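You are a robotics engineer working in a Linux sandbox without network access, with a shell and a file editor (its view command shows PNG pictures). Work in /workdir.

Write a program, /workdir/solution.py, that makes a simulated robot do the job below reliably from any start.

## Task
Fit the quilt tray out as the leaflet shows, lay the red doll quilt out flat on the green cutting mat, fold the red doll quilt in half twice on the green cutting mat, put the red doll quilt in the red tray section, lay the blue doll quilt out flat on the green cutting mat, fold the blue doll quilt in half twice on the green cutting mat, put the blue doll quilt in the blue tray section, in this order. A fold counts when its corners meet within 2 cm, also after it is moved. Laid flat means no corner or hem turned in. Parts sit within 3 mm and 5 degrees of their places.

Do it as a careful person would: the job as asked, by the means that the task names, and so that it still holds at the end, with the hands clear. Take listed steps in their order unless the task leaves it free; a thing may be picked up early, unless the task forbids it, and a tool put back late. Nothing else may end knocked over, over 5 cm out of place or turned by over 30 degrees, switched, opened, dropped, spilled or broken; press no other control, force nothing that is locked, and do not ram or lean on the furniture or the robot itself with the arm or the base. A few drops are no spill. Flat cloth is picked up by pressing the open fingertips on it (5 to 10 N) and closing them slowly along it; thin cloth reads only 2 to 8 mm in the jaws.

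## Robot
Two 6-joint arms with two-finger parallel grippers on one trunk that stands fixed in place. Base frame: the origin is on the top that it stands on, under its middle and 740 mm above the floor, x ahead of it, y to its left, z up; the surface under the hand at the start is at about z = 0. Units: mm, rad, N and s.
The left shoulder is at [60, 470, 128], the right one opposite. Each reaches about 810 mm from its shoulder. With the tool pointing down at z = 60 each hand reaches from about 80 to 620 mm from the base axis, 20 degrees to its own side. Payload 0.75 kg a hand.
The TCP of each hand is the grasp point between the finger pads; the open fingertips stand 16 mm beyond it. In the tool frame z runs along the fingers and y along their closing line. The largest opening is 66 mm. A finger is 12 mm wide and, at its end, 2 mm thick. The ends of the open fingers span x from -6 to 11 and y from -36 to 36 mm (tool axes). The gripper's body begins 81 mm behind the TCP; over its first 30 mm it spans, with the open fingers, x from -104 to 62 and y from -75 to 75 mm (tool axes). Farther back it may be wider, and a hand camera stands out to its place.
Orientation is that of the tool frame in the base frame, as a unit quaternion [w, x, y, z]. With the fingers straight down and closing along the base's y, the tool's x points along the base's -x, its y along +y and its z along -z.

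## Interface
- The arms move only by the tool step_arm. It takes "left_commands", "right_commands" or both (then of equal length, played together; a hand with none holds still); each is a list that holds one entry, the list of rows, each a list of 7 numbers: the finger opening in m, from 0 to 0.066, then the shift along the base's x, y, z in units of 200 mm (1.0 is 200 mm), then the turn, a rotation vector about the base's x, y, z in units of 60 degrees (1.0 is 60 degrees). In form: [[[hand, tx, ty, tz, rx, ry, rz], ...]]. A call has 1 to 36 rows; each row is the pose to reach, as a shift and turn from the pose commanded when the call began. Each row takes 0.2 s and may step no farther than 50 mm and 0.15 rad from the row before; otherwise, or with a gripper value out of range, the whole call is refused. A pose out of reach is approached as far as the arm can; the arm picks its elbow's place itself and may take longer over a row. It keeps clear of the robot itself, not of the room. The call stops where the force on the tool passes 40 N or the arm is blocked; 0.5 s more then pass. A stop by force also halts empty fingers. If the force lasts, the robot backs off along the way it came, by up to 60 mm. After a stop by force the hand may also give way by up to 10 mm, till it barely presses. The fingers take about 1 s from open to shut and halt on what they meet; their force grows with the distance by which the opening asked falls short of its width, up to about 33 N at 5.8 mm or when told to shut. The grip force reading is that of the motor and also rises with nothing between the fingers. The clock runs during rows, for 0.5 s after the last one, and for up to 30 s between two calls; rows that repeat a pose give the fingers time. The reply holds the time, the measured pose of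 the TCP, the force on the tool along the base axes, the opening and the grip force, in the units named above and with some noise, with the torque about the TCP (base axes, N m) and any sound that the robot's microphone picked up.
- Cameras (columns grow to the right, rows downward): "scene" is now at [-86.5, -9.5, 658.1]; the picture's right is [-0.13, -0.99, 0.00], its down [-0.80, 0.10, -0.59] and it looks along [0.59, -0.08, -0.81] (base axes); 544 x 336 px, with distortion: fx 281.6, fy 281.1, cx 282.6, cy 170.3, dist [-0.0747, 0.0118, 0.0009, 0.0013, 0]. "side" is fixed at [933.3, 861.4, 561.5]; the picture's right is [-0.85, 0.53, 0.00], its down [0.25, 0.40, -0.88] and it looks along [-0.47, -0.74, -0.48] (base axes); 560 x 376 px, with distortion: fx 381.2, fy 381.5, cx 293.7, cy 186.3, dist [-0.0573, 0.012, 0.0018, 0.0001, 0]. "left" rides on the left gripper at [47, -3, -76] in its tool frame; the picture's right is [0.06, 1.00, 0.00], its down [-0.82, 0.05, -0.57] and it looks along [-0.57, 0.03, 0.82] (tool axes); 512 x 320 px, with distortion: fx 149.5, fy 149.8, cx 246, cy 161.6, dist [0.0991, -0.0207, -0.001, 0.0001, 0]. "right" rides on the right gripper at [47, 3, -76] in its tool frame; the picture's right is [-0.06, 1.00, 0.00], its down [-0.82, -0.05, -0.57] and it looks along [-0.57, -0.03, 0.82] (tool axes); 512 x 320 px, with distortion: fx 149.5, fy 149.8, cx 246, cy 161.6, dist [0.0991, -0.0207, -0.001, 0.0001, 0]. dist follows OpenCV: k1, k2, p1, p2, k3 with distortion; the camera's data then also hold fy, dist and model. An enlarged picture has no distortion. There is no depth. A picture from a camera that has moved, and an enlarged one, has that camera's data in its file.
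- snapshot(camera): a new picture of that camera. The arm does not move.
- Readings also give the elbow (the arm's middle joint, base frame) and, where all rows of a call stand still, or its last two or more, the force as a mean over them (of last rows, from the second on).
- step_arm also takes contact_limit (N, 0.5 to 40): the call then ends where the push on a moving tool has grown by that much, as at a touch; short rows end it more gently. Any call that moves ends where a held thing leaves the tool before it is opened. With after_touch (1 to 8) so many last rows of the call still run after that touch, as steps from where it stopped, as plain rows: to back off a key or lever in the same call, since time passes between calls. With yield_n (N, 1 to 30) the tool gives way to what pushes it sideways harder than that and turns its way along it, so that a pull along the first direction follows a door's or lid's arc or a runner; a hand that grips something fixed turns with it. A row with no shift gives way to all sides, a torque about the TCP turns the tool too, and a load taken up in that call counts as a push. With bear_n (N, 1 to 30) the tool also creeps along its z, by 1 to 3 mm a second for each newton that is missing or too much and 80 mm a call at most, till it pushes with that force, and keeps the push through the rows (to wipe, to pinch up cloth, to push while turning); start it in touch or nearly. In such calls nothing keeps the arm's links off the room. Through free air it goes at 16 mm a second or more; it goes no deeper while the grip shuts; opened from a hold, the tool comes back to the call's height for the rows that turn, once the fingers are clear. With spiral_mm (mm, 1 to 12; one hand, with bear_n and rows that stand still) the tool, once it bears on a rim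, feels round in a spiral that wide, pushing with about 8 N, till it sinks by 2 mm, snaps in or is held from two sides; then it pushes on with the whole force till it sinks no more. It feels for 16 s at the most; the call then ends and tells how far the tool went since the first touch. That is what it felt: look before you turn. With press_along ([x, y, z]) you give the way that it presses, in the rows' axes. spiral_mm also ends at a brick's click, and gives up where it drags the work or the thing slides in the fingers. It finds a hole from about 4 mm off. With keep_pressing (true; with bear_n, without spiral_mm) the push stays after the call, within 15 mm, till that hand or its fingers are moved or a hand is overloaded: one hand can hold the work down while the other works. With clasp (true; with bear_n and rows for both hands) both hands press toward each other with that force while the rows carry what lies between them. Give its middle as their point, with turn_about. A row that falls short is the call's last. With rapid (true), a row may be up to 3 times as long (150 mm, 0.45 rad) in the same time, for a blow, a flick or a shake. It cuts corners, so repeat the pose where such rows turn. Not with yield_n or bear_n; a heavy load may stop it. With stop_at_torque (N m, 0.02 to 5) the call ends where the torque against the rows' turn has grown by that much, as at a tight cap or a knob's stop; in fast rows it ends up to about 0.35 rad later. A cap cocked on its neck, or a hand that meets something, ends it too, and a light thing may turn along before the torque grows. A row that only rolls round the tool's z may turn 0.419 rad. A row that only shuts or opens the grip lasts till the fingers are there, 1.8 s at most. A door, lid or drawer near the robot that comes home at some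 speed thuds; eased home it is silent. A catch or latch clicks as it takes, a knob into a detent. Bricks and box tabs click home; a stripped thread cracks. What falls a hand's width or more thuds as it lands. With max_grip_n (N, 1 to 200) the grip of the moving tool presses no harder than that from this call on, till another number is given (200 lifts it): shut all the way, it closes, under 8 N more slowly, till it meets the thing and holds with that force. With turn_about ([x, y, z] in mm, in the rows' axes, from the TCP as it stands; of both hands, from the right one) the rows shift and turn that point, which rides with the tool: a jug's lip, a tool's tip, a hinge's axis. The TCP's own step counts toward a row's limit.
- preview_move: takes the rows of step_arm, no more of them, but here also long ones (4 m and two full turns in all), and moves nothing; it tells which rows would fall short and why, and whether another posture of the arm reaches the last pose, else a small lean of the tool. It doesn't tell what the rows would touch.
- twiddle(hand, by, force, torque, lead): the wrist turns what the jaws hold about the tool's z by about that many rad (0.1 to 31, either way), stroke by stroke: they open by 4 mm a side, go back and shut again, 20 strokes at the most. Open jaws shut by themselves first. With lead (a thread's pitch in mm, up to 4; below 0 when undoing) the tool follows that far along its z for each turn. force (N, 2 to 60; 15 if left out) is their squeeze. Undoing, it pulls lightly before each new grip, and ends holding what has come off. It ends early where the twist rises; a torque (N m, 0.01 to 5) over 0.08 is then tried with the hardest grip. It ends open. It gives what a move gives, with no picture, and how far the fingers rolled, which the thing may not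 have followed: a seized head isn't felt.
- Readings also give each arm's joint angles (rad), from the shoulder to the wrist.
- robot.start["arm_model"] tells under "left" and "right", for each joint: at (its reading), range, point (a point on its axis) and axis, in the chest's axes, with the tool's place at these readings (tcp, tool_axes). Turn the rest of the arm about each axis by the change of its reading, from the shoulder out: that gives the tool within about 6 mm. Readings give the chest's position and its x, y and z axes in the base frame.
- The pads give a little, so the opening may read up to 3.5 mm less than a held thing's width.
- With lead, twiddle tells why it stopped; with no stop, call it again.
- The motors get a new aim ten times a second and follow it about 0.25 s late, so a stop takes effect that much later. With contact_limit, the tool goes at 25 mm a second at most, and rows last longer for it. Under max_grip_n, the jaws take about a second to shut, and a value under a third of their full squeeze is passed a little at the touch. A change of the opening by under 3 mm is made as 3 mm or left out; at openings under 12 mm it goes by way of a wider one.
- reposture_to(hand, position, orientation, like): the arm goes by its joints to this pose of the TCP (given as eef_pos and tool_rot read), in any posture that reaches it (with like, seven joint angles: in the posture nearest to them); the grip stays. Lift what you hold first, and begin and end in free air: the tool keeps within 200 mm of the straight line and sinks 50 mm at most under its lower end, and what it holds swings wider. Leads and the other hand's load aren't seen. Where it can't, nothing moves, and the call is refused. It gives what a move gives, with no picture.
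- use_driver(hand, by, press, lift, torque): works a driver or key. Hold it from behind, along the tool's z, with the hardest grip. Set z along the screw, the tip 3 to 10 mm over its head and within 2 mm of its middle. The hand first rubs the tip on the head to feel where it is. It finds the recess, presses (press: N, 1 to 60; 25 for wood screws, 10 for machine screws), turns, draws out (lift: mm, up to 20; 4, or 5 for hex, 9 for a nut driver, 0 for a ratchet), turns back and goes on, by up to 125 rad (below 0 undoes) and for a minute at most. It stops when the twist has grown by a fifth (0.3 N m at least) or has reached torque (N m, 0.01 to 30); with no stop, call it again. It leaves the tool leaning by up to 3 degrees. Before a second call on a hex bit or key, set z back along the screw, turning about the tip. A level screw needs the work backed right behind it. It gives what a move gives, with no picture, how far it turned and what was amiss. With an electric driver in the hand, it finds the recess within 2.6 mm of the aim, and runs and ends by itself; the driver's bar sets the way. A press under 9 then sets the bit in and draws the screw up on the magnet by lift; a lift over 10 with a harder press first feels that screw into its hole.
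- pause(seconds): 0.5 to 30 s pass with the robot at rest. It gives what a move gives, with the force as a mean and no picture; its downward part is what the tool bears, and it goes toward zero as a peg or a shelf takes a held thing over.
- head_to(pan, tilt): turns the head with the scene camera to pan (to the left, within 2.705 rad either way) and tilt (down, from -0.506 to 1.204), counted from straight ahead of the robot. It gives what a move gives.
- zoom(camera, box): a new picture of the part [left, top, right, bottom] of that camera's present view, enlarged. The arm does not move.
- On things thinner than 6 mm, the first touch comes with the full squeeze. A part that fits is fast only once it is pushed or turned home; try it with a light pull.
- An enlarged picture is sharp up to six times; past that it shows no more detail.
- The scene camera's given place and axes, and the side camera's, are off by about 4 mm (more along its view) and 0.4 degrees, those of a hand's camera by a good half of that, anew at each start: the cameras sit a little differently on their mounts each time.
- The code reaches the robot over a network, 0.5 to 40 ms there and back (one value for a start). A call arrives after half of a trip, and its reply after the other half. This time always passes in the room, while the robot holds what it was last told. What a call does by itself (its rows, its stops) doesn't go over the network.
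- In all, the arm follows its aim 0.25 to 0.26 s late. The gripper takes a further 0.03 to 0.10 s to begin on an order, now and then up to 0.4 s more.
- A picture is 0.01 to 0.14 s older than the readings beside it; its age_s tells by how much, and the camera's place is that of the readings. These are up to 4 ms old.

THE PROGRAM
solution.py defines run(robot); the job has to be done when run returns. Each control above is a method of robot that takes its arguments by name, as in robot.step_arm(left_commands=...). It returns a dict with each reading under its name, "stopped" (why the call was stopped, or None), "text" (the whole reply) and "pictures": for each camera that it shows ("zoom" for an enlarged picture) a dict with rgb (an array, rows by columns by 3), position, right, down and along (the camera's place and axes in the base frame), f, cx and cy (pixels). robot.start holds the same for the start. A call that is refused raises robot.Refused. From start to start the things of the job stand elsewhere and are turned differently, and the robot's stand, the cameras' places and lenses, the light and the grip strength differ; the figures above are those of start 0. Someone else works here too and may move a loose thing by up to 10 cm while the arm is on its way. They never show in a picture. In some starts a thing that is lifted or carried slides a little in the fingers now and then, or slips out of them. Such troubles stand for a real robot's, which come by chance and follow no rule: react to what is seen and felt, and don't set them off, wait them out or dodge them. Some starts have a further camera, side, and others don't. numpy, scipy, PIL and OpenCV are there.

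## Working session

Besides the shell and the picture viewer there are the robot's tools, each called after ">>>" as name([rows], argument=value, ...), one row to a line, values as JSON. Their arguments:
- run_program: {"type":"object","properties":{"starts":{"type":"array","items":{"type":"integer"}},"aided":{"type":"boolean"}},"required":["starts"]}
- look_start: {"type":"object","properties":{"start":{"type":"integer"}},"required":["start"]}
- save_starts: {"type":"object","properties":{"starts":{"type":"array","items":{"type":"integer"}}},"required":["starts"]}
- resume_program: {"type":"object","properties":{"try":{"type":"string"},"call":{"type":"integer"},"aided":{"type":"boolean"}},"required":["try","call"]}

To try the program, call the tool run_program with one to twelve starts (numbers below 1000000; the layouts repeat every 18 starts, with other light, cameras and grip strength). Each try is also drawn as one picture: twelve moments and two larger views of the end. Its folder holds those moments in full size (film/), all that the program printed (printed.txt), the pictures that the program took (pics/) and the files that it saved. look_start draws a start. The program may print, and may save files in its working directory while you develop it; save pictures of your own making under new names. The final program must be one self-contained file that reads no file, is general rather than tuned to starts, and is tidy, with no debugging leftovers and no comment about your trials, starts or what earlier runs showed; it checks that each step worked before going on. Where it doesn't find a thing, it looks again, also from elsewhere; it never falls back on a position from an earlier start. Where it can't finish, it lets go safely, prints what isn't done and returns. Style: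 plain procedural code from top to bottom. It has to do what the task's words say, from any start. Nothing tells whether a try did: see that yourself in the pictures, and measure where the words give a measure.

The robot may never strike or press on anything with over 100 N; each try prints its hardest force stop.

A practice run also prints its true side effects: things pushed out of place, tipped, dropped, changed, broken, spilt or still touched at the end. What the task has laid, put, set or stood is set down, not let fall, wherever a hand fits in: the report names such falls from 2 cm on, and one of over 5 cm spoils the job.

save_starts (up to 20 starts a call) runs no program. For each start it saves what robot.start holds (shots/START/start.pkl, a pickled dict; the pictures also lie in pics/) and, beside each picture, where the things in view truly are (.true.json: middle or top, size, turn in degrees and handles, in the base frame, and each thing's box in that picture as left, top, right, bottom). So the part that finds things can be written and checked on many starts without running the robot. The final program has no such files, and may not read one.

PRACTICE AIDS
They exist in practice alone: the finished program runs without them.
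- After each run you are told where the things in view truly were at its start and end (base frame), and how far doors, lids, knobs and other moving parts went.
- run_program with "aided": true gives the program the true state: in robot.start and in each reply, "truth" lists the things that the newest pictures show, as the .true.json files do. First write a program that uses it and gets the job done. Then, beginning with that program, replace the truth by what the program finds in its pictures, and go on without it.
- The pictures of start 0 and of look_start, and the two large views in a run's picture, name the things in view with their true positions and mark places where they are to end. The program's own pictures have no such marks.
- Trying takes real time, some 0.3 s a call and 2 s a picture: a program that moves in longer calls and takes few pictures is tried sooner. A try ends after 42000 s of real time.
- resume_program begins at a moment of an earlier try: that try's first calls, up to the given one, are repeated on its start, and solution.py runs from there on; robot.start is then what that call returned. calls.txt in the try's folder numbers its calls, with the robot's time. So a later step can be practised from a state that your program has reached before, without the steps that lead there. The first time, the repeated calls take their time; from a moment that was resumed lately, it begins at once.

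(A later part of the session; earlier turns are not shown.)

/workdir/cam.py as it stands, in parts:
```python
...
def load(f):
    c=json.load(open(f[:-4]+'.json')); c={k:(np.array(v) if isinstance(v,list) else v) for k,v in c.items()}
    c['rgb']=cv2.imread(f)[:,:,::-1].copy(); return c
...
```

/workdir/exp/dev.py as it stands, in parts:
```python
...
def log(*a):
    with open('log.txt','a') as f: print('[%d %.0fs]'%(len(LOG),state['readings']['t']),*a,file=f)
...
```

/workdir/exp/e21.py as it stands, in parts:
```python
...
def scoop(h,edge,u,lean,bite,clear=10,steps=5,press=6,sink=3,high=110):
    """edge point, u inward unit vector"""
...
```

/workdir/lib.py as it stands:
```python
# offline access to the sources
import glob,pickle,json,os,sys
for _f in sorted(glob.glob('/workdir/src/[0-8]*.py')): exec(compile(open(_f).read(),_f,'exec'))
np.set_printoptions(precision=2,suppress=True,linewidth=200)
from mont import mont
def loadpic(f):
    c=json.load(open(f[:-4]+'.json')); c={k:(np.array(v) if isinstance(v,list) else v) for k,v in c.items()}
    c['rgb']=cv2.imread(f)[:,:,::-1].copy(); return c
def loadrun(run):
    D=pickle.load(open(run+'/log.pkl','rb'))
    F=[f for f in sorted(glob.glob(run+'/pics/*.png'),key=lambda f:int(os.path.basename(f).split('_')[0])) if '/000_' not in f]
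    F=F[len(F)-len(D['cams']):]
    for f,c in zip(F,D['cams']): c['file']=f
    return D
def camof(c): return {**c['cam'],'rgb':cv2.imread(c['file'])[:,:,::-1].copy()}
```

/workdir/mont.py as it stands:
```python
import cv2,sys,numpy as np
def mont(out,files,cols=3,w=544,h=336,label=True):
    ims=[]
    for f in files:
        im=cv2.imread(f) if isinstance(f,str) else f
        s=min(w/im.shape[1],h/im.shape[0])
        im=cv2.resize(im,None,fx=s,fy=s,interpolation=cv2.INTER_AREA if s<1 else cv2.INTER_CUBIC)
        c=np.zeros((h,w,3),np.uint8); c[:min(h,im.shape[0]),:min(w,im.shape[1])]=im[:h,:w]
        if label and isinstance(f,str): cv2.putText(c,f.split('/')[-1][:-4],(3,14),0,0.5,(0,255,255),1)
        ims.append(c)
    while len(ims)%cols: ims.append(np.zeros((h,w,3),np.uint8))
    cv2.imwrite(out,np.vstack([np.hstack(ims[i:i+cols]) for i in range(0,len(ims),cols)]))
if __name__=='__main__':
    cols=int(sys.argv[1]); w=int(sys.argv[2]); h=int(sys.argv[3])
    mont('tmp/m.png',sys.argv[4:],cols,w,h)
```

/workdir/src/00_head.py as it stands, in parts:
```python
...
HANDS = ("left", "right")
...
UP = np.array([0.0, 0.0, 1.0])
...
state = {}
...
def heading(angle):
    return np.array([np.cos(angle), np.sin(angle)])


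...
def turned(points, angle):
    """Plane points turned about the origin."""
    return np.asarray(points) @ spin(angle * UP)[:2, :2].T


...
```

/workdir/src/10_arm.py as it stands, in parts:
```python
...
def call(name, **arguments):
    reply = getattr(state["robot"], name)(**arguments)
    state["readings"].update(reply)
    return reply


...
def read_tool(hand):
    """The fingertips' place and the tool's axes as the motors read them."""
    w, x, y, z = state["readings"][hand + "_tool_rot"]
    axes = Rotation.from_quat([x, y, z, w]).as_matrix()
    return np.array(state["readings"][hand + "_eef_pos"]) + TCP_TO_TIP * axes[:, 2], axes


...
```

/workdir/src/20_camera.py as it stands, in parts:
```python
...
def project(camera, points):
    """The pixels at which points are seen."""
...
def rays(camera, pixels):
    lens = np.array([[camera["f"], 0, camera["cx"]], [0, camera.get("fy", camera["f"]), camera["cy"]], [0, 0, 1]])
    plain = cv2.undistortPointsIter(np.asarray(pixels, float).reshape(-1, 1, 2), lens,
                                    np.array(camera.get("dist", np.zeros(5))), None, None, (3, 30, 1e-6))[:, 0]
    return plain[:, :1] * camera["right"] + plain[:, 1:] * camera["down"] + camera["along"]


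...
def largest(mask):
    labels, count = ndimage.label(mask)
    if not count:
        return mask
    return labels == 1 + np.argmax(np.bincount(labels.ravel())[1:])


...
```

View /workdir/tmp/m.png

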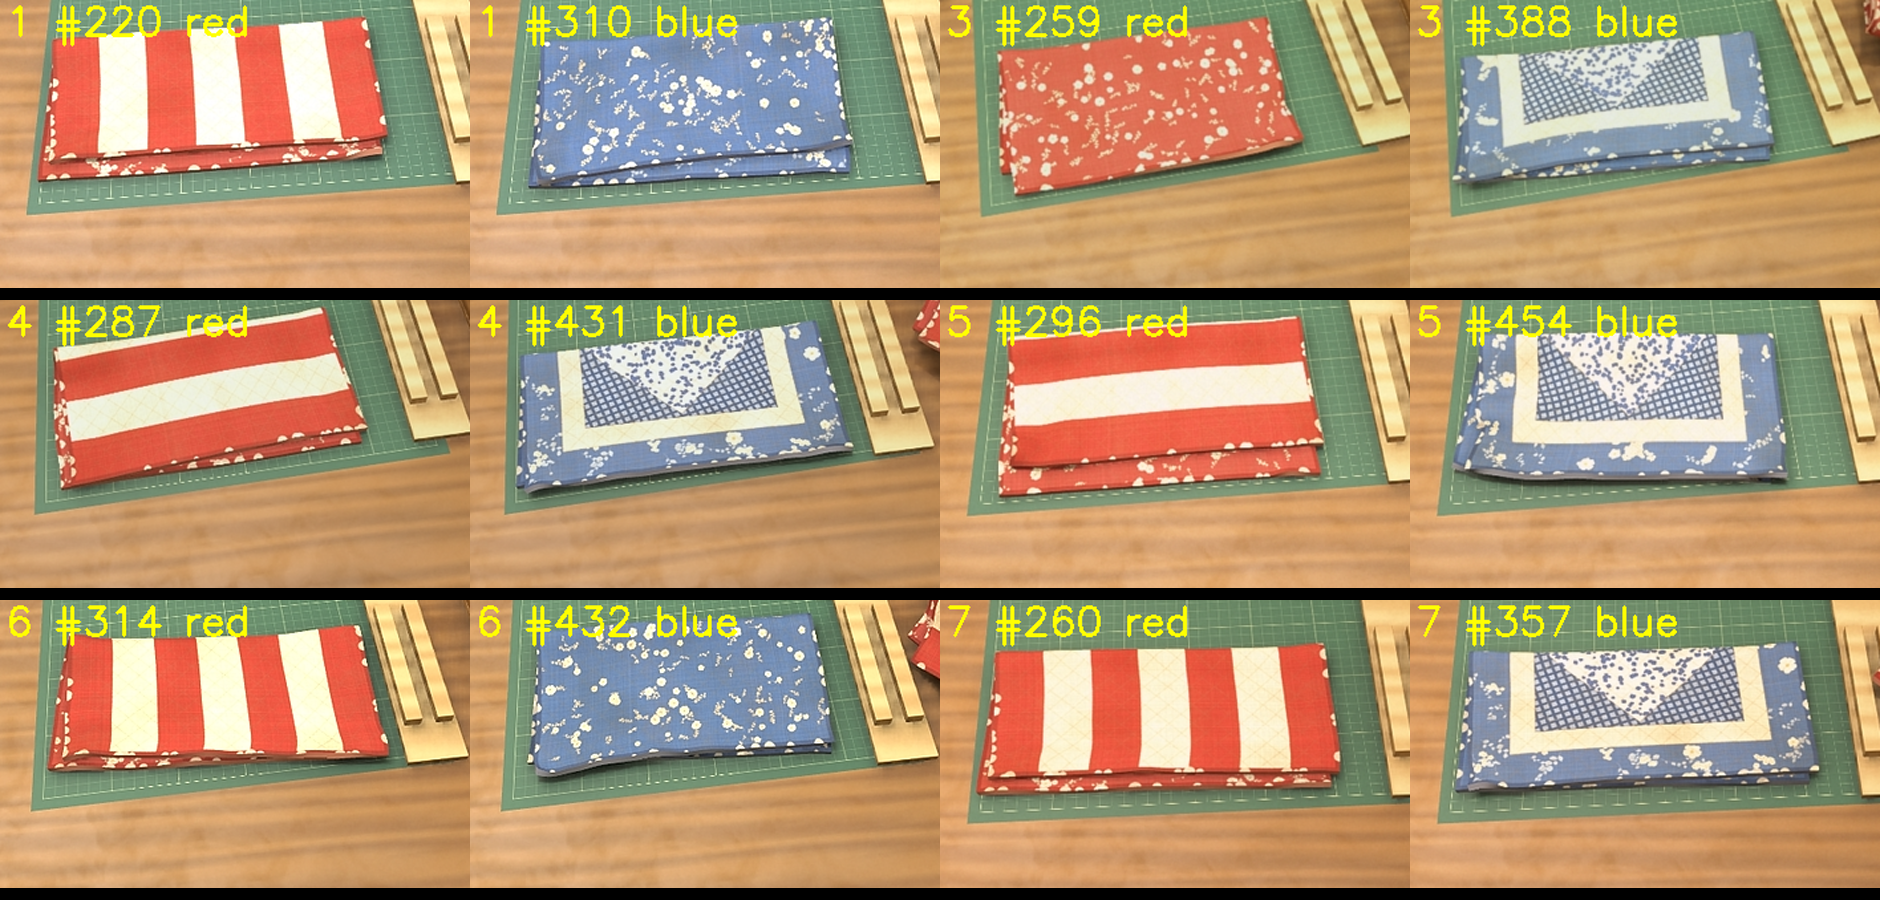

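```bash
cd /workdir
python3 - <<'E'
import pickle,glob
for n in range(18):
    try: s=pickle.load(open('shots/%d/start.pkl'%n,'rb'))
    except Exception as e: print(n,'none'); continue
    print(n,'side' in s['pictures'],end='; ')
m=s['arm_model']['left']
print(); print(m if not isinstance(m,dict) else {k:(v if k!='joints' else [(j['at'],j['range']) for j in v]) for k,v in m.items()})
E
grep -nE "FLAT|FOLDED" runs/038_start[134567]/log.txt | sed 's/runs.038_//; s/.log.txt:[0-9]*:/ /' | tr '\n' ';'; echo; grep -vE "pic |  fit r" runs/038_start8/log.txt | awk '/fit_part ... lavender/{p=1} p' | cut -c1-190 | head -60
```

```text
0 True; 1 True; 2 True; 3 True; 4 True; 5 True; 6 True; 7 True; 8 True; 9 True; 10 True; 11 True; 12 True; 13 True; 14 True; 15 True; 16 True; 17 True; 
{'at': [1.1205, 0.8409, 0.0, 0.24976, 0.0007, 2.06734, 1.11544], 'range': [[-3.05433, 3.05433], [-1.81514, 1.22173], [0.0, 0.0], [0.03491, 3.10669], [-3.05433, 3.05433], [-1.8326, 2.19911], [-3.05433, 3.05433]], 'point': [[60.0, 470.0, -48.0], [60.0, 470.0, 0.0], [60.0, 470.0, 0.0], [174.6, 233.0, 155.7], [251.8, 73.3, 248.1], [290.4, -6.6, 294.3], [289.6, -5.1, 189.5]], 'axis': [[0.0, 0.0, -1.0], [0.9003, 0.4352, 0.0], [0.0, 0.0, 0.0], [0.9003, 0.4352, 0.0], [-0.386, 0.7985, -0.4619], [0.9005, 0.4349, -0.0007], [0.0077, -0.0145, 0.9999]], 'slides': [False, False, False, False, False, False, False], 'tcp': [288.9, -3.7, 94.6], 'tool_axes': [[-1.0, 0.0046, 0.007], [0.0047, 0.9999, 0.0145], [-0.0069, 0.0145, -0.9999]]}
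start1 [209 304s] FLAT red;start1 [220 327s] FOLDED red 2 True;start1 [230 347s] FOLDED red 4 True;start1 [299 476s] FLAT blue;start1 [310 500s] FOLDED blue 2 True;start1 [320 520s] FOLDED blue 4 True;start3 [248 404s] FLAT red;start3 [259 428s] FOLDED red 2 True;start3 [269 448s] FOLDED red 4 True;start3 [377 680s] FLAT blue;start3 [388 703s] FOLDED blue 2 True;start3 [398 724s] FOLDED blue 4 True;start4 [276 446s] FLAT red;start4 [287 470s] FOLDED red 2 True;start4 [297 491s] FOLDED red 4 True;start4 [420 734s] FLAT blue;start4 [431 757s] FOLDED blue 2 True;start4 [441 778s] FOLDED blue 4 True;start5 [285 437s] FLAT red;start5 [296 465s] FOLDED red 2 True;start5 [306 485s] FOLDED red 4 True;start5 [443 770s] FLAT blue;start5 [454 794s] FOLDED blue 2 True;start5 [464 819s] FOLDED blue 4 True;start6 [303 478s] FLAT red;start6 [314 503s] FOLDED red 2 True;start6 [324 524s] FOLDED red 4 True;start6 [421 723s] FLAT blue;start6 [432 748s] FOLDED blue 2 True;start6 [442 770s] FOLDED blue 4 True;start7 [249 368s] FLAT red;start7 [260 392s] FOLDED red 2 True;start7 [270 412s] FOLDED red 4 True;start7 [346 563s] FLAT blue;start7 [357 586s] FOLDED blue 2 True;start7 [367 607s] FOLDED blue 4 True;
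[128 180s] fit_part ... lavender block 0.0
[128 180s] find_part ... lavender block
[129 180s] find_part -> [492.6 -203.8 8.2 | yaw 89.9 tilt 0.0 -0.0]
[129 180s] take ... lavender block
[130 184s]   move right (492.6 -203.8 54.2 | 89.9 0.0 0.0) err (-0.3 -1.2 -2.5 | 0.2 0.5 -0.6) F [0.6, 0.1, 3.2] gap 50.2 
[133 189s]   settle right 2 calls (492.6 -204.1 47.9 | 91.0 0.0 0.0) err (-0.5 0.5 -0.8 | -0.4 -0.2 0.1)
[134 191s]   move right (492.6 -204.1 16.9 | 91.0 -0.0 0.0) err (-0.8 -0.7 -0.1 | 0.5 0.1 -0.4) F [0.6, 0.1, 2.8] gap 50.2 
[135 193s]   hold right {} (491.3 -204.9 15.7 | 91.6 0.1 -0.3) F [2.6, 2.0, 4.5] gap 31.3 26.1 
[135 193s] take -> [-0.9 -0.0 7.8 | yaw 180.0 tilt -0.4 0.0]
[135 193s] line_up ... lavender block 0.0
[136 195s]   move right (380.6 -363.6 77.4 | 88.2 -0.6 -0.3) err (1.0 1.0 5.1 | -0.5 -0.2 0.5) F [7.0, 3.5, -1.1] gap 31.3 
[143 205s]   settle right 3 calls (380.1 -364.0 71.4 | 88.1 -0.7 -1.4) err (0.2 -0.4 0.6 | -0.1 0.2 0.0)
[147 205s] line_up -> [-1.1 -0.4 8.3 | yaw -180.0 tilt -1.6 -0.0]
[147 205s] push_home ... lavender block 0.0
[148 210s]   move right (379.6 -364.2 41.8 | 88.0 -0.7 -1.7) err (-0.1 -0.2 13.7 | 0.2 -0.0 0.1) F [-0.7, -0.4, -0.6] gap 31.3 stopped in row 9 (right hand): the force on the tool changed by
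[149 227s]   hold right {'bear_n': 10, 'spiral_mm': 3} (381.0 -363.8 49.8 | 87.9 -0.9 -2.3) F [-1.7, -3.8, 7.9] gap 31.3 26.4 
[150 229s]   move right (379.6 -364.2 41.8 | 88.0 -0.7 -1.7) err (1.7 0.8 7.1 | 0.2 -0.0 0.1) F [0.3, 1.3, 2.3] gap 31.3 stopped in row 4 (right hand): the force on the tool changed by as mu
[150 229s] push_home -> False
[150 229s] line_up ... lavender block 0.0
[151 230s]   move right (379.6 -364.2 77.8 | 88.0 -0.7 -1.7) err (0.6 0.6 2.7 | -0.1 0.1 0.1) F [4.3, 1.5, -3.2] gap 31.3 
[158 240s]   settle right 3 calls (379.9 -364.0 71.0 | 87.8 -0.8 -1.8) err (-2.1 1.6 -0.8 | 0.0 -0.1 0.2)
[164 247s]   settle right 2 calls (379.4 -363.4 71.3 | 87.7 -0.8 -1.8) err (-0.2 -0.1 0.3 | -0.0 -0.2 0.1)
[168 247s] line_up -> [-1.1 -0.4 8.3 | yaw -180.0 tilt -1.6 -0.0]
[168 247s] push_home ... lavender block 0.0
[169 252s]   move right (379.5 -363.6 41.1 | 87.7 -0.8 -1.8) err (-0.1 0.2 8.1 | 0.2 0.3 0.1) F [0.0, -0.8, 1.7] gap 31.3 stopped in row 12 (right hand): the force on the tool changed by as 
[170 269s]   hold right {'bear_n': 10, 'spiral_mm': 3} (380.3 -363.0 47.8 | 88.1 -0.8 -2.1) F [-2.1, 0.0, 10.4] gap 30.8 25.7 
[171 270s]   move right (379.5 -363.6 41.1 | 87.7 -0.8 -1.8) err (-0.2 -0.1 6.0 | -0.1 -0.1 0.1) F [-3.2, -0.6, -0.5] gap 30.8 stopped in row 3 (right hand): the force on the tool changed by
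[171 270s] push_home -> False
[171 270s] line_up ... lavender block 0.0
[172 272s]   move right (379.5 -363.6 77.1 | 87.7 -0.8 -1.8) err (0.4 -1.1 -3.5 | -0.4 -1.0 -0.6) F [2.2, 0.4, -3.0] gap 30.8 
[178 279s]   settle right 2 calls (379.6 -364.5 70.6 | 87.7 -1.0 -1.8) err (-0.3 0.3 0.1 | 0.2 -0.0 0.0)
[182 279s] line_up -> [-1.1 -0.4 8.3 | yaw -180.0 tilt -1.6 -0.0]
[182 279s] push_home ... lavender block 0.0
[183 284s]   move right (379.4 -364.8 40.6 | 87.6 -1.2 -1.8) err (1.4 -1.5 6.7 | -0.2 0.4 -0.1) F [0.2, 0.9, 2.2] gap 30.8 stopped in row 13 (right hand): the force on the tool changed by as
[184 301s]   hold right {'bear_n': 10, 'spiral_mm': 3} (381.2 -365.0 46.0 | 87.9 -0.3 -1.5) F [-1.5, 1.7, 9.8] gap 30.8 26.2 
[185 302s]   move right (379.4 -364.8 40.6 | 87.6 -1.2 -1.8) err (1.9 -0.2 5.3 | 0.3 0.9 0.2) F [-6.3, -2.4, 16.8] gap 30.8 
[185 302s] push_home -> False
[185 302s] line_up ... lavender block 0.0
[186 304s]   move right (379.4 -364.8 76.6 | 87.6 -1.2 -1.8) err (2.2 0.6 -0.5 | -0.3 -0.2 -0.2) F [0.3, 0.5, 3.4] gap 30.8 
[195 314s]   settle right 3 calls (379.7 -365.1 70.7 | 87.6 -1.1 -1.8) err (0.2 0.0 0.3 | 0.1 -0.1 -0.0)
[199 314s] line_up -> [-1.1 -0.4 8.3 | yaw -180.0 tilt -1.6 -0.0]
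[199 314s] push_home ... lavender block 0.0
[200 320s]   move right (379.9 -364.7 40.2 | 87.6 -1.2 -1.9) err (0.2 -1.0 5.7 | -0.0 0.3 -0.1) F [0.7, -0.3, 1.7] gap 30.8 stopped in row 13 (right hand): the force on the tool changed by a
[201 337s]   hold right {'bear_n': 10, 'spiral_mm': 3} (380.5 -364.2 44.1 | 88.4 -1.1 -2.1) F [-7.1, -2.6, 10.7] gap 30.8 26.6 
[202 338s]   hold right {'bear_n': 12} (380.7 -364.0 43.9 | 88.2 -1.2 -2.2) F [-8.1, -0.9, 15.2] gap 30.8 26.1 
[202 338s] push_home -> True
[203 339s]   hold right {} (382.0 -364.0 40.4 | 88.0 -1.2 -2.1) F [0.6, 0.1, 2.8] gap 54.0 0.0 
[204 341s]   move right (382.0 -364.0 104.0 | 88.0 -1.2 -2.1) err (4.4 1.0 0.7 | -0.3 -0.1 0.2) F [0.4, 0.0, -4.1] gap 54.0 
[204 341s] part_at_seat ... lavender block 0.0
[210 341s] part_at_seat -> None False
[210 341s] find_part ... lavender block
[211 341s] find_part -> [407.1 -374.1 8.5 | yaw 97.7 tilt -0.0 -0.1]
[211 341s] take ... lavender block
[212 344s]   move right (407.1 -374.1 54.5 | 97.7 0.0 0.0) err (1.6 -0.6 30.6 | 0.3 1.8 0.9) F [-3.5, -1.4, 3.2] gap 50.2 stopped in row 5 (right hand): the force on the tool passed its limi
[213 344s] take -> None
[214 348s]   move right (250.0 -490.0 200.0 | 0.0 0.0 0.0) err (3.4 3.1 8.0 | 0.1 -0.5 -1.5) F [4.3, 1.0, 2.2] gap 50.0 
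[214 348s] find_part ... lavender block
[215 348s] find_part -> [406.7 -373.1 8.7 | yaw 97.5 tilt -0.0 -0.1]
[215 348s] take ... lavender block
[216 353s]   move right (406.7 -373.1 54.7 | 97.5 0.0 0.0) err (2.4 -0.2 29.8 | 0.2 0.5 0.8) F [-3.7, -0.6, 4.0] gap 50.2 stopped in row 19 (right hand): the force on the tool passed its lim
```

```bash
cd /workdir; python3 - <<'E'
from lib import *
ims=[]
D=loadrun('runs/038_start8')
for k,c in enumerate(D['cams']):
    if c['n'] in (146,147,167,168,209,210):
        im=cv2.imread(c['file']); cv2.putText(im,'8 #%d %s'%(c['n'],c['name']),(4,26),0,1,(0,255,255),2); ims.append(im)
        print(c['n'],[(t['name'][:8],t['centre'],t['tilt']) for t in c['truth'] if 'lav' in t['name'] or 'divider' in t['name']])
mont('tmp/m.png',ims,3,560,420)
E
grep -vE "pic |  fit r|  move|  settle|\.\.\.$" runs/038_start0/log.txt | cut -c1-170 | head -70
```

```text
146 [('tray div', [380.0, -354.0, 34.0], 0), ('lavender', [380.0, -356.0, 80.0], 1)]
147 [('tray div', [380.0, -354.0, 34.0], 0), ('lavender', [380.0, -356.0, 80.0], 1)]
167 [('tray div', [380.0, -353.0, 34.0], 0), ('lavender', [378.0, -354.0, 82.0], 16)]
168 [('tray div', [380.0, -353.0, 34.0], 0), ('lavender', [378.0, -354.0, 82.0], 16)]
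209 [('tray div', [379.0, -353.0, 34.0], 0), ('lavender', [380.0, -354.0, 59.0], 16)]
210 [('tray div', [379.0, -353.0, 34.0], 0), ('lavender', [380.0, -354.0, 59.0], 16)]
[32 44s] fit_part ... divider
[32 44s] find_part ... divider
[33 44s] find_part -> [290.6 -195.5 7.3 | yaw 0.5 tilt 0.1 -0.2]
[33 44s] take ... divider
[39 60s]   hold right {} (290.6 -197.4 27.5 | 0.5 0.1 -0.4) F [0.1, -0.5, 5.4] gap 10.9 33.1 
[39 60s] take -> [-0.7 0.0 20.3 | yaw 180.0 tilt -0.2 0.0]
[39 60s] line_up ... divider
[57 77s] line_up -> [-0.2 3.0 19.6 | yaw 179.9 tilt 0.3 0.2]
[57 77s] push_home ... divider
[59 83s]   hold right {'bear_n': 12} (386.1 -368.4 25.2 | 93.4 0.0 -0.2) F [-1.7, -0.3, 16.7] gap 10.9 33.1 
[59 83s] push_home -> True
[60 84s]   hold right {} (385.0 -368.7 21.1 | 93.6 -0.4 -0.3) F [1.3, 0.1, 3.5] gap 33.8 0.0 
[61 86s] part_at_seat ... divider
[65 86s] part_at_seat -> [382.7 -368.5 5.4 | yaw 93.5 tilt -0.4 0.0] True
[65 86s] fit_part -> None
[65 86s] fit_part ... cedar block 60.0
[65 86s] find_part ... cedar block
[66 86s] find_part -> [421.3 -194.6 7.4 | yaw 90.1 tilt -0.1 0.0]
[66 86s] take ... cedar block
[72 97s]   hold right {} (420.1 -192.9 16.2 | 90.9 -0.1 0.3) F [2.4, 2.3, 7.7] gap 31.1 33.0 
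[72 97s] take -> [1.0 -0.0 9.1 | yaw 180.0 tilt 0.3 0.0]
[72 97s] line_up ... cedar block 60.0
[103 135s] line_up -> [6.9 -3.2 17.8 | yaw -179.5 tilt -0.2 -0.0]
[103 135s] push_home ... cedar block 60.0
[105 143s]   hold right {'bear_n': 10, 'spiral_mm': 3} (378.6 -302.0 61.2 | 93.6 0.3 -0.4) F [-3.9, -1.5, 1.7] gap 31.1 32.6 stopped in row 3 (right hand): it sank and be
[106 145s] push_home -> False
[106 145s] line_up ... cedar block 60.0
[139 186s] line_up -> [0.9 -4.3 15.7 | yaw -179.6 tilt -20.5 0.3]
[139 186s] push_home ... cedar block 60.0
[141 193s]   hold right {'bear_n': 10, 'spiral_mm': 3} (377.7 -310.9 57.5 | 93.7 0.4 -21.0) F [-2.1, -1.7, 2.4] gap 31.1 33.1 stopped in row 3 (right hand): it sank and b
[142 195s] push_home -> False
[142 195s] line_up ... cedar block 60.0
[175 234s] line_up -> [-5.0 -4.8 12.5 | yaw -179.5 tilt -31.3 0.2]
[175 234s] push_home ... cedar block 60.0
[177 242s]   hold right {'bear_n': 10, 'spiral_mm': 3} (375.5 -312.8 55.2 | 94.0 2.1 -33.8) F [-0.1, -0.1, 2.9] gap 31.1 32.7 stopped in row 3 (right hand): it sank and b
[178 243s] push_home -> False
[178 243s] line_up ... cedar block 60.0
[197 264s] line_up -> [-10.7 -5.2 7.4 | yaw -179.7 tilt -36.8 0.2]
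[197 264s] push_home ... cedar block 60.0
[199 274s]   hold right {'bear_n': 10, 'spiral_mm': 3} (377.3 -320.1 63.1 | 94.4 3.7 -40.3) F [-0.6, -1.7, 0.3] gap 31.1 33.5 stopped in row 3 (right hand): it sank and b
[200 276s] push_home -> False
[202 278s]   hold right {} (378.0 -315.4 62.2 | 93.8 3.3 -39.5) F [-1.1, 1.3, -0.4] gap 54.1 0.1 
[203 280s] part_at_seat ... cedar block 60.0
[207 280s] part_at_seat -> None False
[207 280s] find_part ... cedar block
[208 280s] find_part -> [541.4 -192.9 7.5 | yaw 90.0 tilt -0.0 -0.2]
[208 280s] take ... cedar block
[214 291s]   hold right {} (539.1 -192.9 13.8 | 90.8 -0.1 -0.1) F [-7.5, -4.7, 1.9] gap 31.3 33.1 
[214 291s] take -> [-0.8 -0.0 7.3 | yaw 180.0 tilt -0.1 0.0]
[214 291s] line_up ... cedar block 60.0
[238 313s] line_up -> [0.3 3.6 7.3 | yaw -179.2 tilt 1.5 -0.1]
[238 313s] push_home ... cedar block 60.0
[240 335s]   hold right {'bear_n': 10, 'spiral_mm': 3} (385.9 -306.4 44.4 | 94.0 0.3 1.1) F [-1.1, 0.0, 9.4] gap 31.1 33.2 
[241 336s]   hold right {'bear_n': 12} (386.0 -306.3 44.3 | 93.9 0.3 1.1) F [-1.3, 0.7, 16.7] gap 31.1 33.2 
[241 336s] push_home -> True
[242 338s]   hold right {} (385.3 -308.0 39.1 | 93.8 0.1 1.0) F [0.3, 0.9, 4.3] gap 54.1 0.0 
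[243 339s] part_at_seat ... cedar block 60.0
[247 339s] part_at_seat -> [382.3 -307.4 37.0 | yaw 93.0 tilt -0.1 0.3] True
[247 339s] fit_part -> None
[247 339s] fit_part ... cedar block -60.0
[247 339s] find_part ... cedar block
[250 344s] find_part -> [346.5 -321.0 7.1 | yaw 95.6 tilt -0.0 -0.0]
[250 344s] take ... cedar block
[255 355s] take -> None
[256 359s] find_part ... cedar block
[257 359s] find_part -> [347.0 -321.1 6.7 | yaw 94.9 tilt -0.0 0.0]
[257 359s] take ... cedar block
[262 370s] take -> None
[263 374s] find_part ... cedar block
[264 374s] find_part -> [347.1 -321.0 6.9 | yaw 94.8 tilt -0.1 0.0]
```

View /workdir/tmp/m.png

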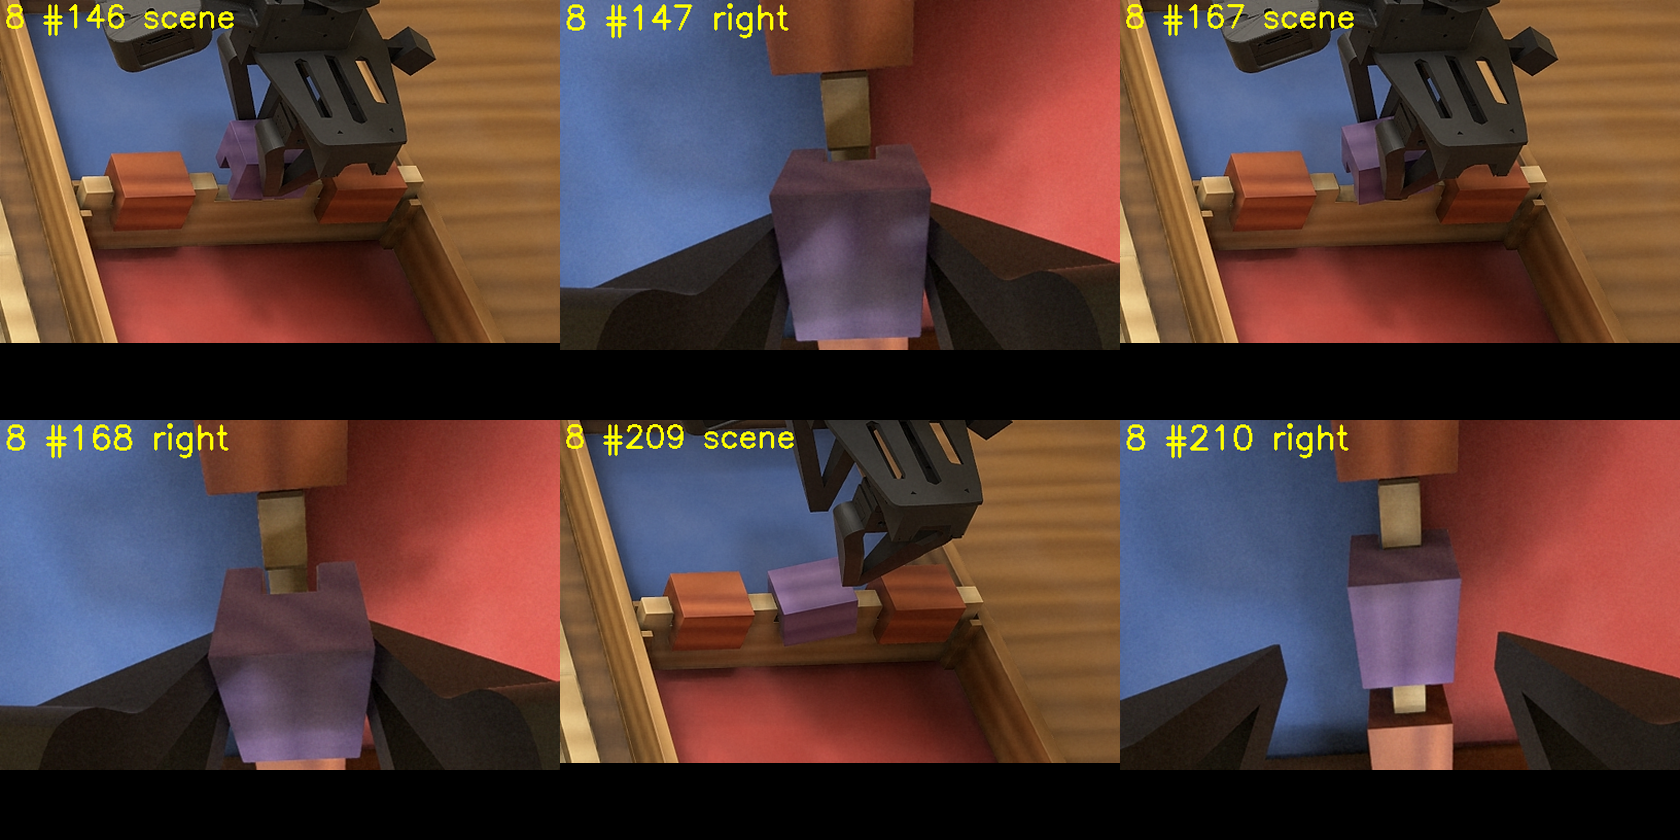

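```bash
cd /workdir; cat > an2.py <<'E'
import sys,re
from lib import *
for run in sys.argv[1:]:
    D=loadrun(run); L=open(run+'/log.txt').read().splitlines(); mat=D['state']['mat']
    tm=[t for c in D['cams'] for t in c['truth'] or [] if 'mat' in t['name']][0]['top']
    out=[]
    for i,l in enumerate(L):
        if 'line_up ->' not in l or 'None' in l: continue
        n=int(l[1:].split()[0]); name=[x for x in L[:i] if 'line_up ...' in x][-1].split('... ')[1]
        if 'divider' in name: continue
        notch=float(name.split()[-1])
        cs=[c for c in D['cams'] if c['n']<=n][-3:]; tip,ax=cs[-1]['tools']['right']
        T=[t for c in cs for t in c['truth']]
        f=lambda t:np.r_[turned(np.array(t['centre'][:2])-tm[:2],mat[2])+mat[:2],t['centre'][2]]
        b=min([t for t in T if 'block' in t['name']],key=lambda t:np.linalg.norm(f(t)-tip)); d=[t for t in T if 'divider' in t['name']][0]
        u=heading(np.radians(d['yaw'])); u=u*np.sign(u[1]); rel=np.array(b['centre'][:2])-d['centre'][:2]
        inh=(f(b)-16*UP-tip)@ax; res=[x for x in L[i:] if 'push_home ->' in x][0].split()[-1]; sp=any('spiral' in x for x in L[i:i+4])
        out.append('  #%d %s held %s true %s tilt %d | along err %.0f across %.0f %s%s'%(n,name[:3],l.split('[')[2].split('|')[0],inh.round(),b['tilt'],rel@u-notch,rel@turned(u,np.pi/2),res,' spiral' if sp else ''))
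    print(run[-10:]); print('\n'.join(out[:5]))
E
python3 an2.py runs/038*; python3 - <<'E'
from lib import *
ims=[]
D=loadrun('runs/038_start0')
for k,c in enumerate(D['cams']):
    if 74<=c['n']<=103 and c['cam'].get('dist') is None and (c['name']=='right' or D['cams'][k+1]['name']=='right' and D['cams'][k+1]['cam'].get('dist') is None):
        im=cv2.imread(c['file']); cv2.putText(im,'0 #%d %s'%(c['n'],c['name']),(4,26),0,1,(0,255,255),2); ims.append(im)
mont('tmp/m.png',ims[:6],3,500,380)
E
```

```text
038_start0
  #103 ced held 6.9 -3.2 17.8  true [1. 4. 9.] tilt 1 | along err 5 across 8 False spiral
  #139 ced held 0.9 -4.3 15.7  true [-2.  5.  5.] tilt 1 | along err 4 across 8 False spiral
  #175 ced held -5.0 -4.8 12.5  true [-4.  4.  2.] tilt 1 | along err 5 across 8 False spiral
  #197 ced held -10.7 -5.2 7.4  true [-4.  5. -1.] tilt 4 | along err -4 across 8 False spiral
  #238 ced held 0.3 3.6 7.3  true [-0.  5.  7.] tilt 1 | along err -1 across -0 True spiral
038_start1
  #98 ced held 1.3 -2.5 8.1  true [ 1. -4.  8.] tilt 0 | along err 0 across 0 True
  #125 ced held -0.4 -1.9 6.6  true [-1. -3.  8.] tilt 0 | along err 0 across -1 True
  #152 lav held 0.5 -2.0 8.2  true [-0. -3.  9.] tilt 1 | along err -1 across -1 True
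038_start3
  #84 ced held -2.1 2.1 5.8  true [-3.  3.  8.] tilt 1 | along err 0 across -1 True
  #132 ced held -1.3 2.8 7.5  true [-1.  4.  9.] tilt 1 | along err 0 across -0 True spiral
  #160 lav held 0.2 2.6 10.2  true [-1.  3. 11.] tilt 0 | along err 0 across 0 True
038_start4
  #114 ced held 0.0 2.8 7.6  true [0. 3. 8.] tilt 2 | along err 1 across 1 True
  #149 ced held 1.1 2.4 5.2  true [1. 2. 6.] tilt 1 | along err 0 across -0 True
  #174 lav held 2.0 2.6 8.5  true [2. 3. 7.] tilt 1 | along err -0 across 1 True
038_start5
  #117 ced held -0.3 -1.5 5.4  true [-2. -1.  5.] tilt 0 | along err -1 across 0 True
  #143 ced held 1.3 -1.0 10.2  true [ 1. -1. 10.] tilt 1 | along err -1 across -0 True
  #190 lav held 0.5 -0.7 8.6  true [ 1. -1.  8.] tilt 0 | along err -1 across -1 True
038_start6
  #83 ced held 0.0 1.9 8.1  true [-0.  2.  8.] tilt 0 | along err -1 across -1 True
  #124 ced held 0.2 1.8 7.1  true [-1.  3.  7.] tilt 1 | along err -1 across -1 True
  #151 lav held 3.8 -2.3 13.4  true [-2.  2.  9.] tilt 0 | along err 3 across 3 False spiral
  #171 lav held 3.8 -2.3 13.4  true [-2.  2. 10.] tilt 4 | along err 3 across 4 False spiral
  #210 lav held 3.8 -2.3 13.4  true [-2.  3. 10.] tilt 4 | along err 2 across 4 False spiral
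038_start7
  #104 ced held 1.2 0.8 7.7  true [1. 3. 9.] tilt 1 | along err 0 across 0 True
  #140 ced held -0.5 1.1 6.4  true [-1.  3.  8.] tilt 1 | along err 0 across -1 True
  #191 lav held -0.4 1.6 5.9  true [-0.  3.  7.] tilt 1 | along err -1 across -0 True
038_start8
  #85 ced held -1.0 1.4 7.0  true [-2. -0.  8.] tilt 0 | along err 0 across -2 True
  #119 ced held 1.1 1.4 11.6  true [ 0. -0. 11.] tilt 1 | along err 0 across -1 True spiral
  #147 lav held -1.1 -0.4 8.3  true [-1. -1.  8.] tilt 1 | along err -2 across -0 False spiral
  #168 lav held -1.1 -0.4 8.3  true [-2.  0.  6.] tilt 16 | along err -1 across 2 False spiral
  #182 lav held -1.1 -0.4 8.3  true [-1.  0.  4.] tilt 16 | along err -1 across 2 False spiral
```

View /workdir/tmp/m.png

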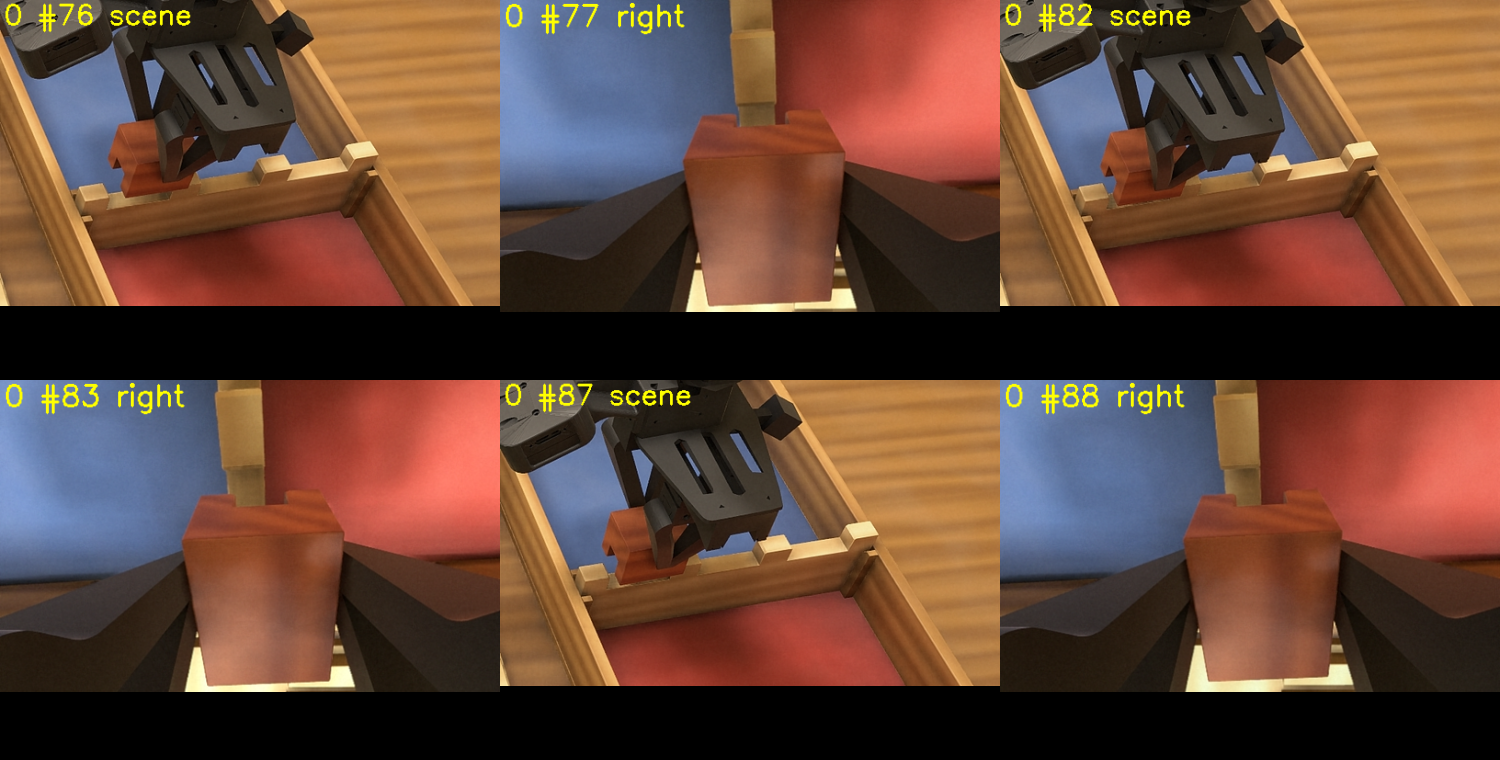

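```bash
cd /workdir; cat tips.py | head -30; cat > an3.py <<'E'
from lib import *
ims=[]
def apexes(cam):
    g=cv2.GaussianBlur(cv2.resize(cam['rgb'],None,fx=4,fy=4,interpolation=cv2.INTER_CUBIC),(0,0),1.5)
    return g
for n in (0,1,3,4,5,6,7,8):
    D=loadrun('runs/038_start%d'%n)
    for h in HANDS:
        c=[c for c in D['cams'] if c['name']==h][1]; cam=camof(c); raw=loadpic(c['file'])
        l=D['log'][c['n']-1]['r']; r={}
        for x in D['log'][:c['n']]: r.update(x['r'])
        state['readings']=r; tip,ax=read_tool(h)
        px=project(raw,tip+np.array([[11,-33,0],[11,33,0],[-6,-33,0],[-6,33,0]])@ax.T)
        im=cv2.resize(cam['rgb'][130:260,160:330,::-1],None,fx=3,fy=3,interpolation=cv2.INTER_CUBIC)
        for p in px: cv2.circle(im,tuple(int(v) for v in (p-[160,130]+.5)*3),2,(0,255,255),-1)
        cv2.putText(im,'%d %s'%(n,h),(4,26),0,1,(0,255,255),2); ims.append(im)
mont('tmp/m.png',ims[:8],4,480,367)
E
python3 an3.py
```

```text
from dims import *
res=[];ims=[]
for run in sorted(glob.glob('runs/005_*')):
    P=[p for p in pics(run) if p[2]=='zoom' and p[1]=='right']
    f,cn,kind,st,e=P[1]; c=load(f); p,R=tool(st,'right')
    g=cv2.GaussianBlur(c['rgb'].max(2),(0,0),1); m=g<70
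    lab,n=ndi.label(m); out=[]
    for side,col in((0,0),(1,-1)):
        k=lab[-3,col]; cnt=max(cv2.findContours((lab==k).astype(np.uint8),cv2.RETR_EXTERNAL,cv2.CHAIN_APPROX_NONE)[0],key=len)[:,0].astype(float)
        sg=1 if side==0 else -1
        out.append([cnt[np.argmax(cnt@np.array(d))] for d in ((sg*.6,-.8),(sg,0.1))])
    out=np.array(out); D=rays(c,out.reshape(-1,2))@R; o=(c['position']-p)@R; gap=st['right_finger_gap']
    r=[]
    for a,b in((0,2),(1,3)):
        # equal tool z
        da=D[a]/D[a,2];db=D[b]/D[b,2]; t=gap/(db[1]-da[1]); r.append(np.r_[o+t*(da+db)/2,t*(da-db)[0]])
    res.append(np.r_[r[0],r[1]]); print(run,res[-1])
    im=c['rgb'][:,:,::-1].copy()
    for u in out.reshape(-1,2): cv2.circle(im,(int(u[0]),int(u[1])),3,(0,255,255))
    ims.append(im)
print(np.median(res,0),np.std(res,0))
from mont import mont
P=pics('runs/006_start0')
mont('tmp/m.png',ims[:4]+[P[-2][0],P[-1][0]],3,512,320)
```

View /workdir/tmp/m.png

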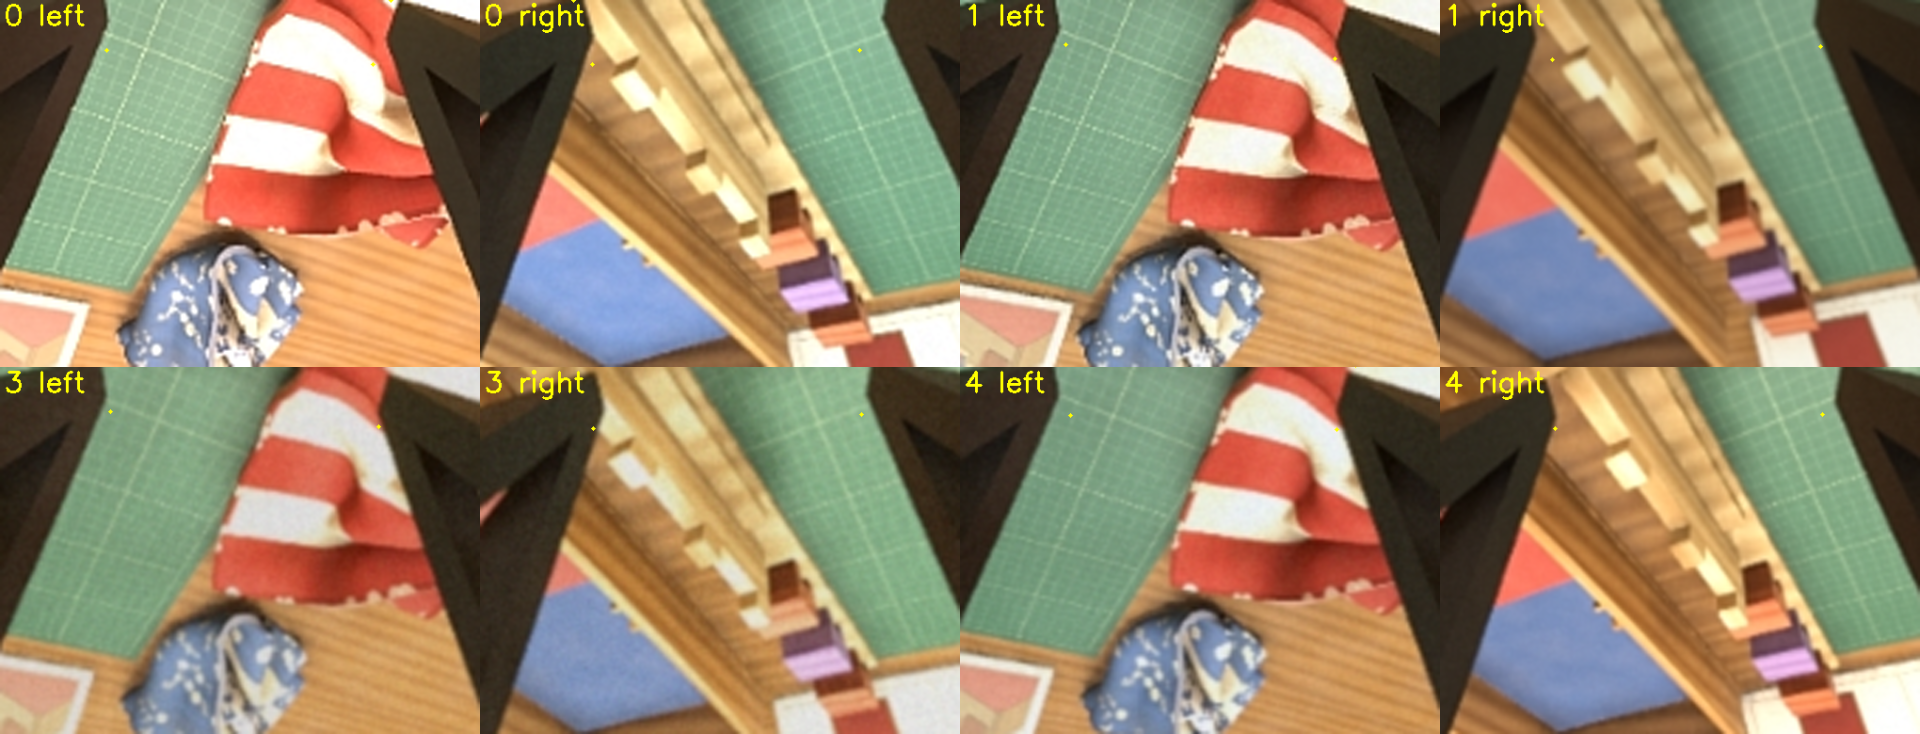

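```bash
cd /workdir; cat > an3.py <<'E'
from lib import *
ims=[]
def fingertips(cameras, tip, axes):
    camera=cameras[-1]
    light=np.sort([c['rgb'].max(2) for c in cameras],0)[-2]
    light=cv2.GaussianBlur(cv2.resize(light,None,fx=4,fy=4,interpolation=cv2.INTER_CUBIC),(0,0),2)
    out=[]
    for side in (-1,1):
        near=project(camera,tip+axes@[2,33*side,0])*4
        u,v=np.meshgrid(np.arange(-70,71)+int(near[0]),np.arange(-70,71)+int(near[1]))
        patch=light[v,u]; dark=largest(patch<np.mean(np.percentile(patch,(8,55))))
        P=np.c_[u[dark],v[dark]]
        for way in ((-side*.55,-.83),(-side,.08)):
            s=P@way; out.append((P[s>s.max()-1.5].mean(0)-1.5)/4)
    out=np.array(out); D=rays(camera,out)@axes; o=(camera['position']-tip)@axes; r=[]
    for a,b in((0,2),(1,3)):
        da=D[a]/D[a,2];db=D[b]/D[b,2]; t=66/(db[1]-da[1]); r.append(np.r_[o+t*(da+db)/2,t*(da-db)[0]])
    return r,light,out
R=[]
for n in (0,1,3,4,5,6,7,8):
    D=loadrun('runs/038_start%d'%n)
    for h in HANDS:
        cs=[c for c in D['cams'] if c['name']==h][:6]; r={}
        for x in D['log'][:cs[-1]['n']]: r.update(x['r'])
        state['readings']=r; res,light,out=fingertips([loadpic(c['file']) for c in cs],*read_tool(h))
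        print(n,h,res[0].round(1),res[1].round(1)); R.append(np.r_[res[0],res[1]])
        im=cv2.cvtColor(light,cv2.COLOR_GRAY2BGR)
        for p in out: cv2.circle(im,tuple(int(v) for v in p*4+1.5),3,(0,0,255),-1)
        ims.append(im[440:720,640:1340])
R=np.array(R); print(R.mean(0),R.std(0),(R[:,:3]-R[:,4:7]).std(0))
mont('tmp/m.png',ims[:6],3,525,210)
E
python3 an3.py
```

```text
0 left [10.6 -0.3 -1.1  0.7] [ 0.9 -0.2 -0.3  1.6]
0 right [12.7  3.3 -4.  -0.4] [ 3.   3.1 -3.2 -0.7]
1 left [ 8.5 -0.2 -1.4  0.1] [-1.2  0.  -0.6  0.4]
1 right [10.2 -2.6 -1.  -0.5] [ 0.9 -2.8 -0.8 -0.9]
3 left [6.8 0.5 0.3 0.4] [-2.7  0.7  0.8  0.6]
3 right [ 6.9  2.2  4.  -0.2] [-2.4  1.9  4.2 -0.7]
4 left [ 8.2 -1.5 -2.   0.1] [-1.2 -1.4 -1.4  0.5]
4 right [ 8.3  2.5 -2.9 -0.3] [-1.2  2.4 -2.8 -0.4]
5 left [ 9.1  2.6  5.1 -0.5] [-0.2  2.8  5.   0.4]
5 right [ 7.4 -0.8 -1.9 -0.5] [-2.5 -0.8 -1.3 -0.9]
6 left [7.5 0.4 2.2 0.5] [-2.   0.6  2.6  0.8]
6 right [10.4  0.9 -4.5  0.1] [ 1.1  0.7 -4.4 -0.1]
7 left [ 8.1 -1.4  4.6  0.1] [-1.6 -1.1  5.1  0.5]
7 right [11.6  1.4 -3.4  0.3] [ 2.3  1.3 -2.9 -0.3]
8 left [ 9.8 -0.5  0.2  0.3] [ 0.5 -0.5  0.7  0.3]
8 right [6.3 0.1 2.2 0. ] [-3.6 -0.1  2.8 -0.7]
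[ 8.9   0.43 -0.23  0.02 -0.62  0.41  0.23  0.03] [1.78 1.61 2.94 0.36 1.84 1.56 2.9  0.7 ] [0.2  0.18 0.26]
```

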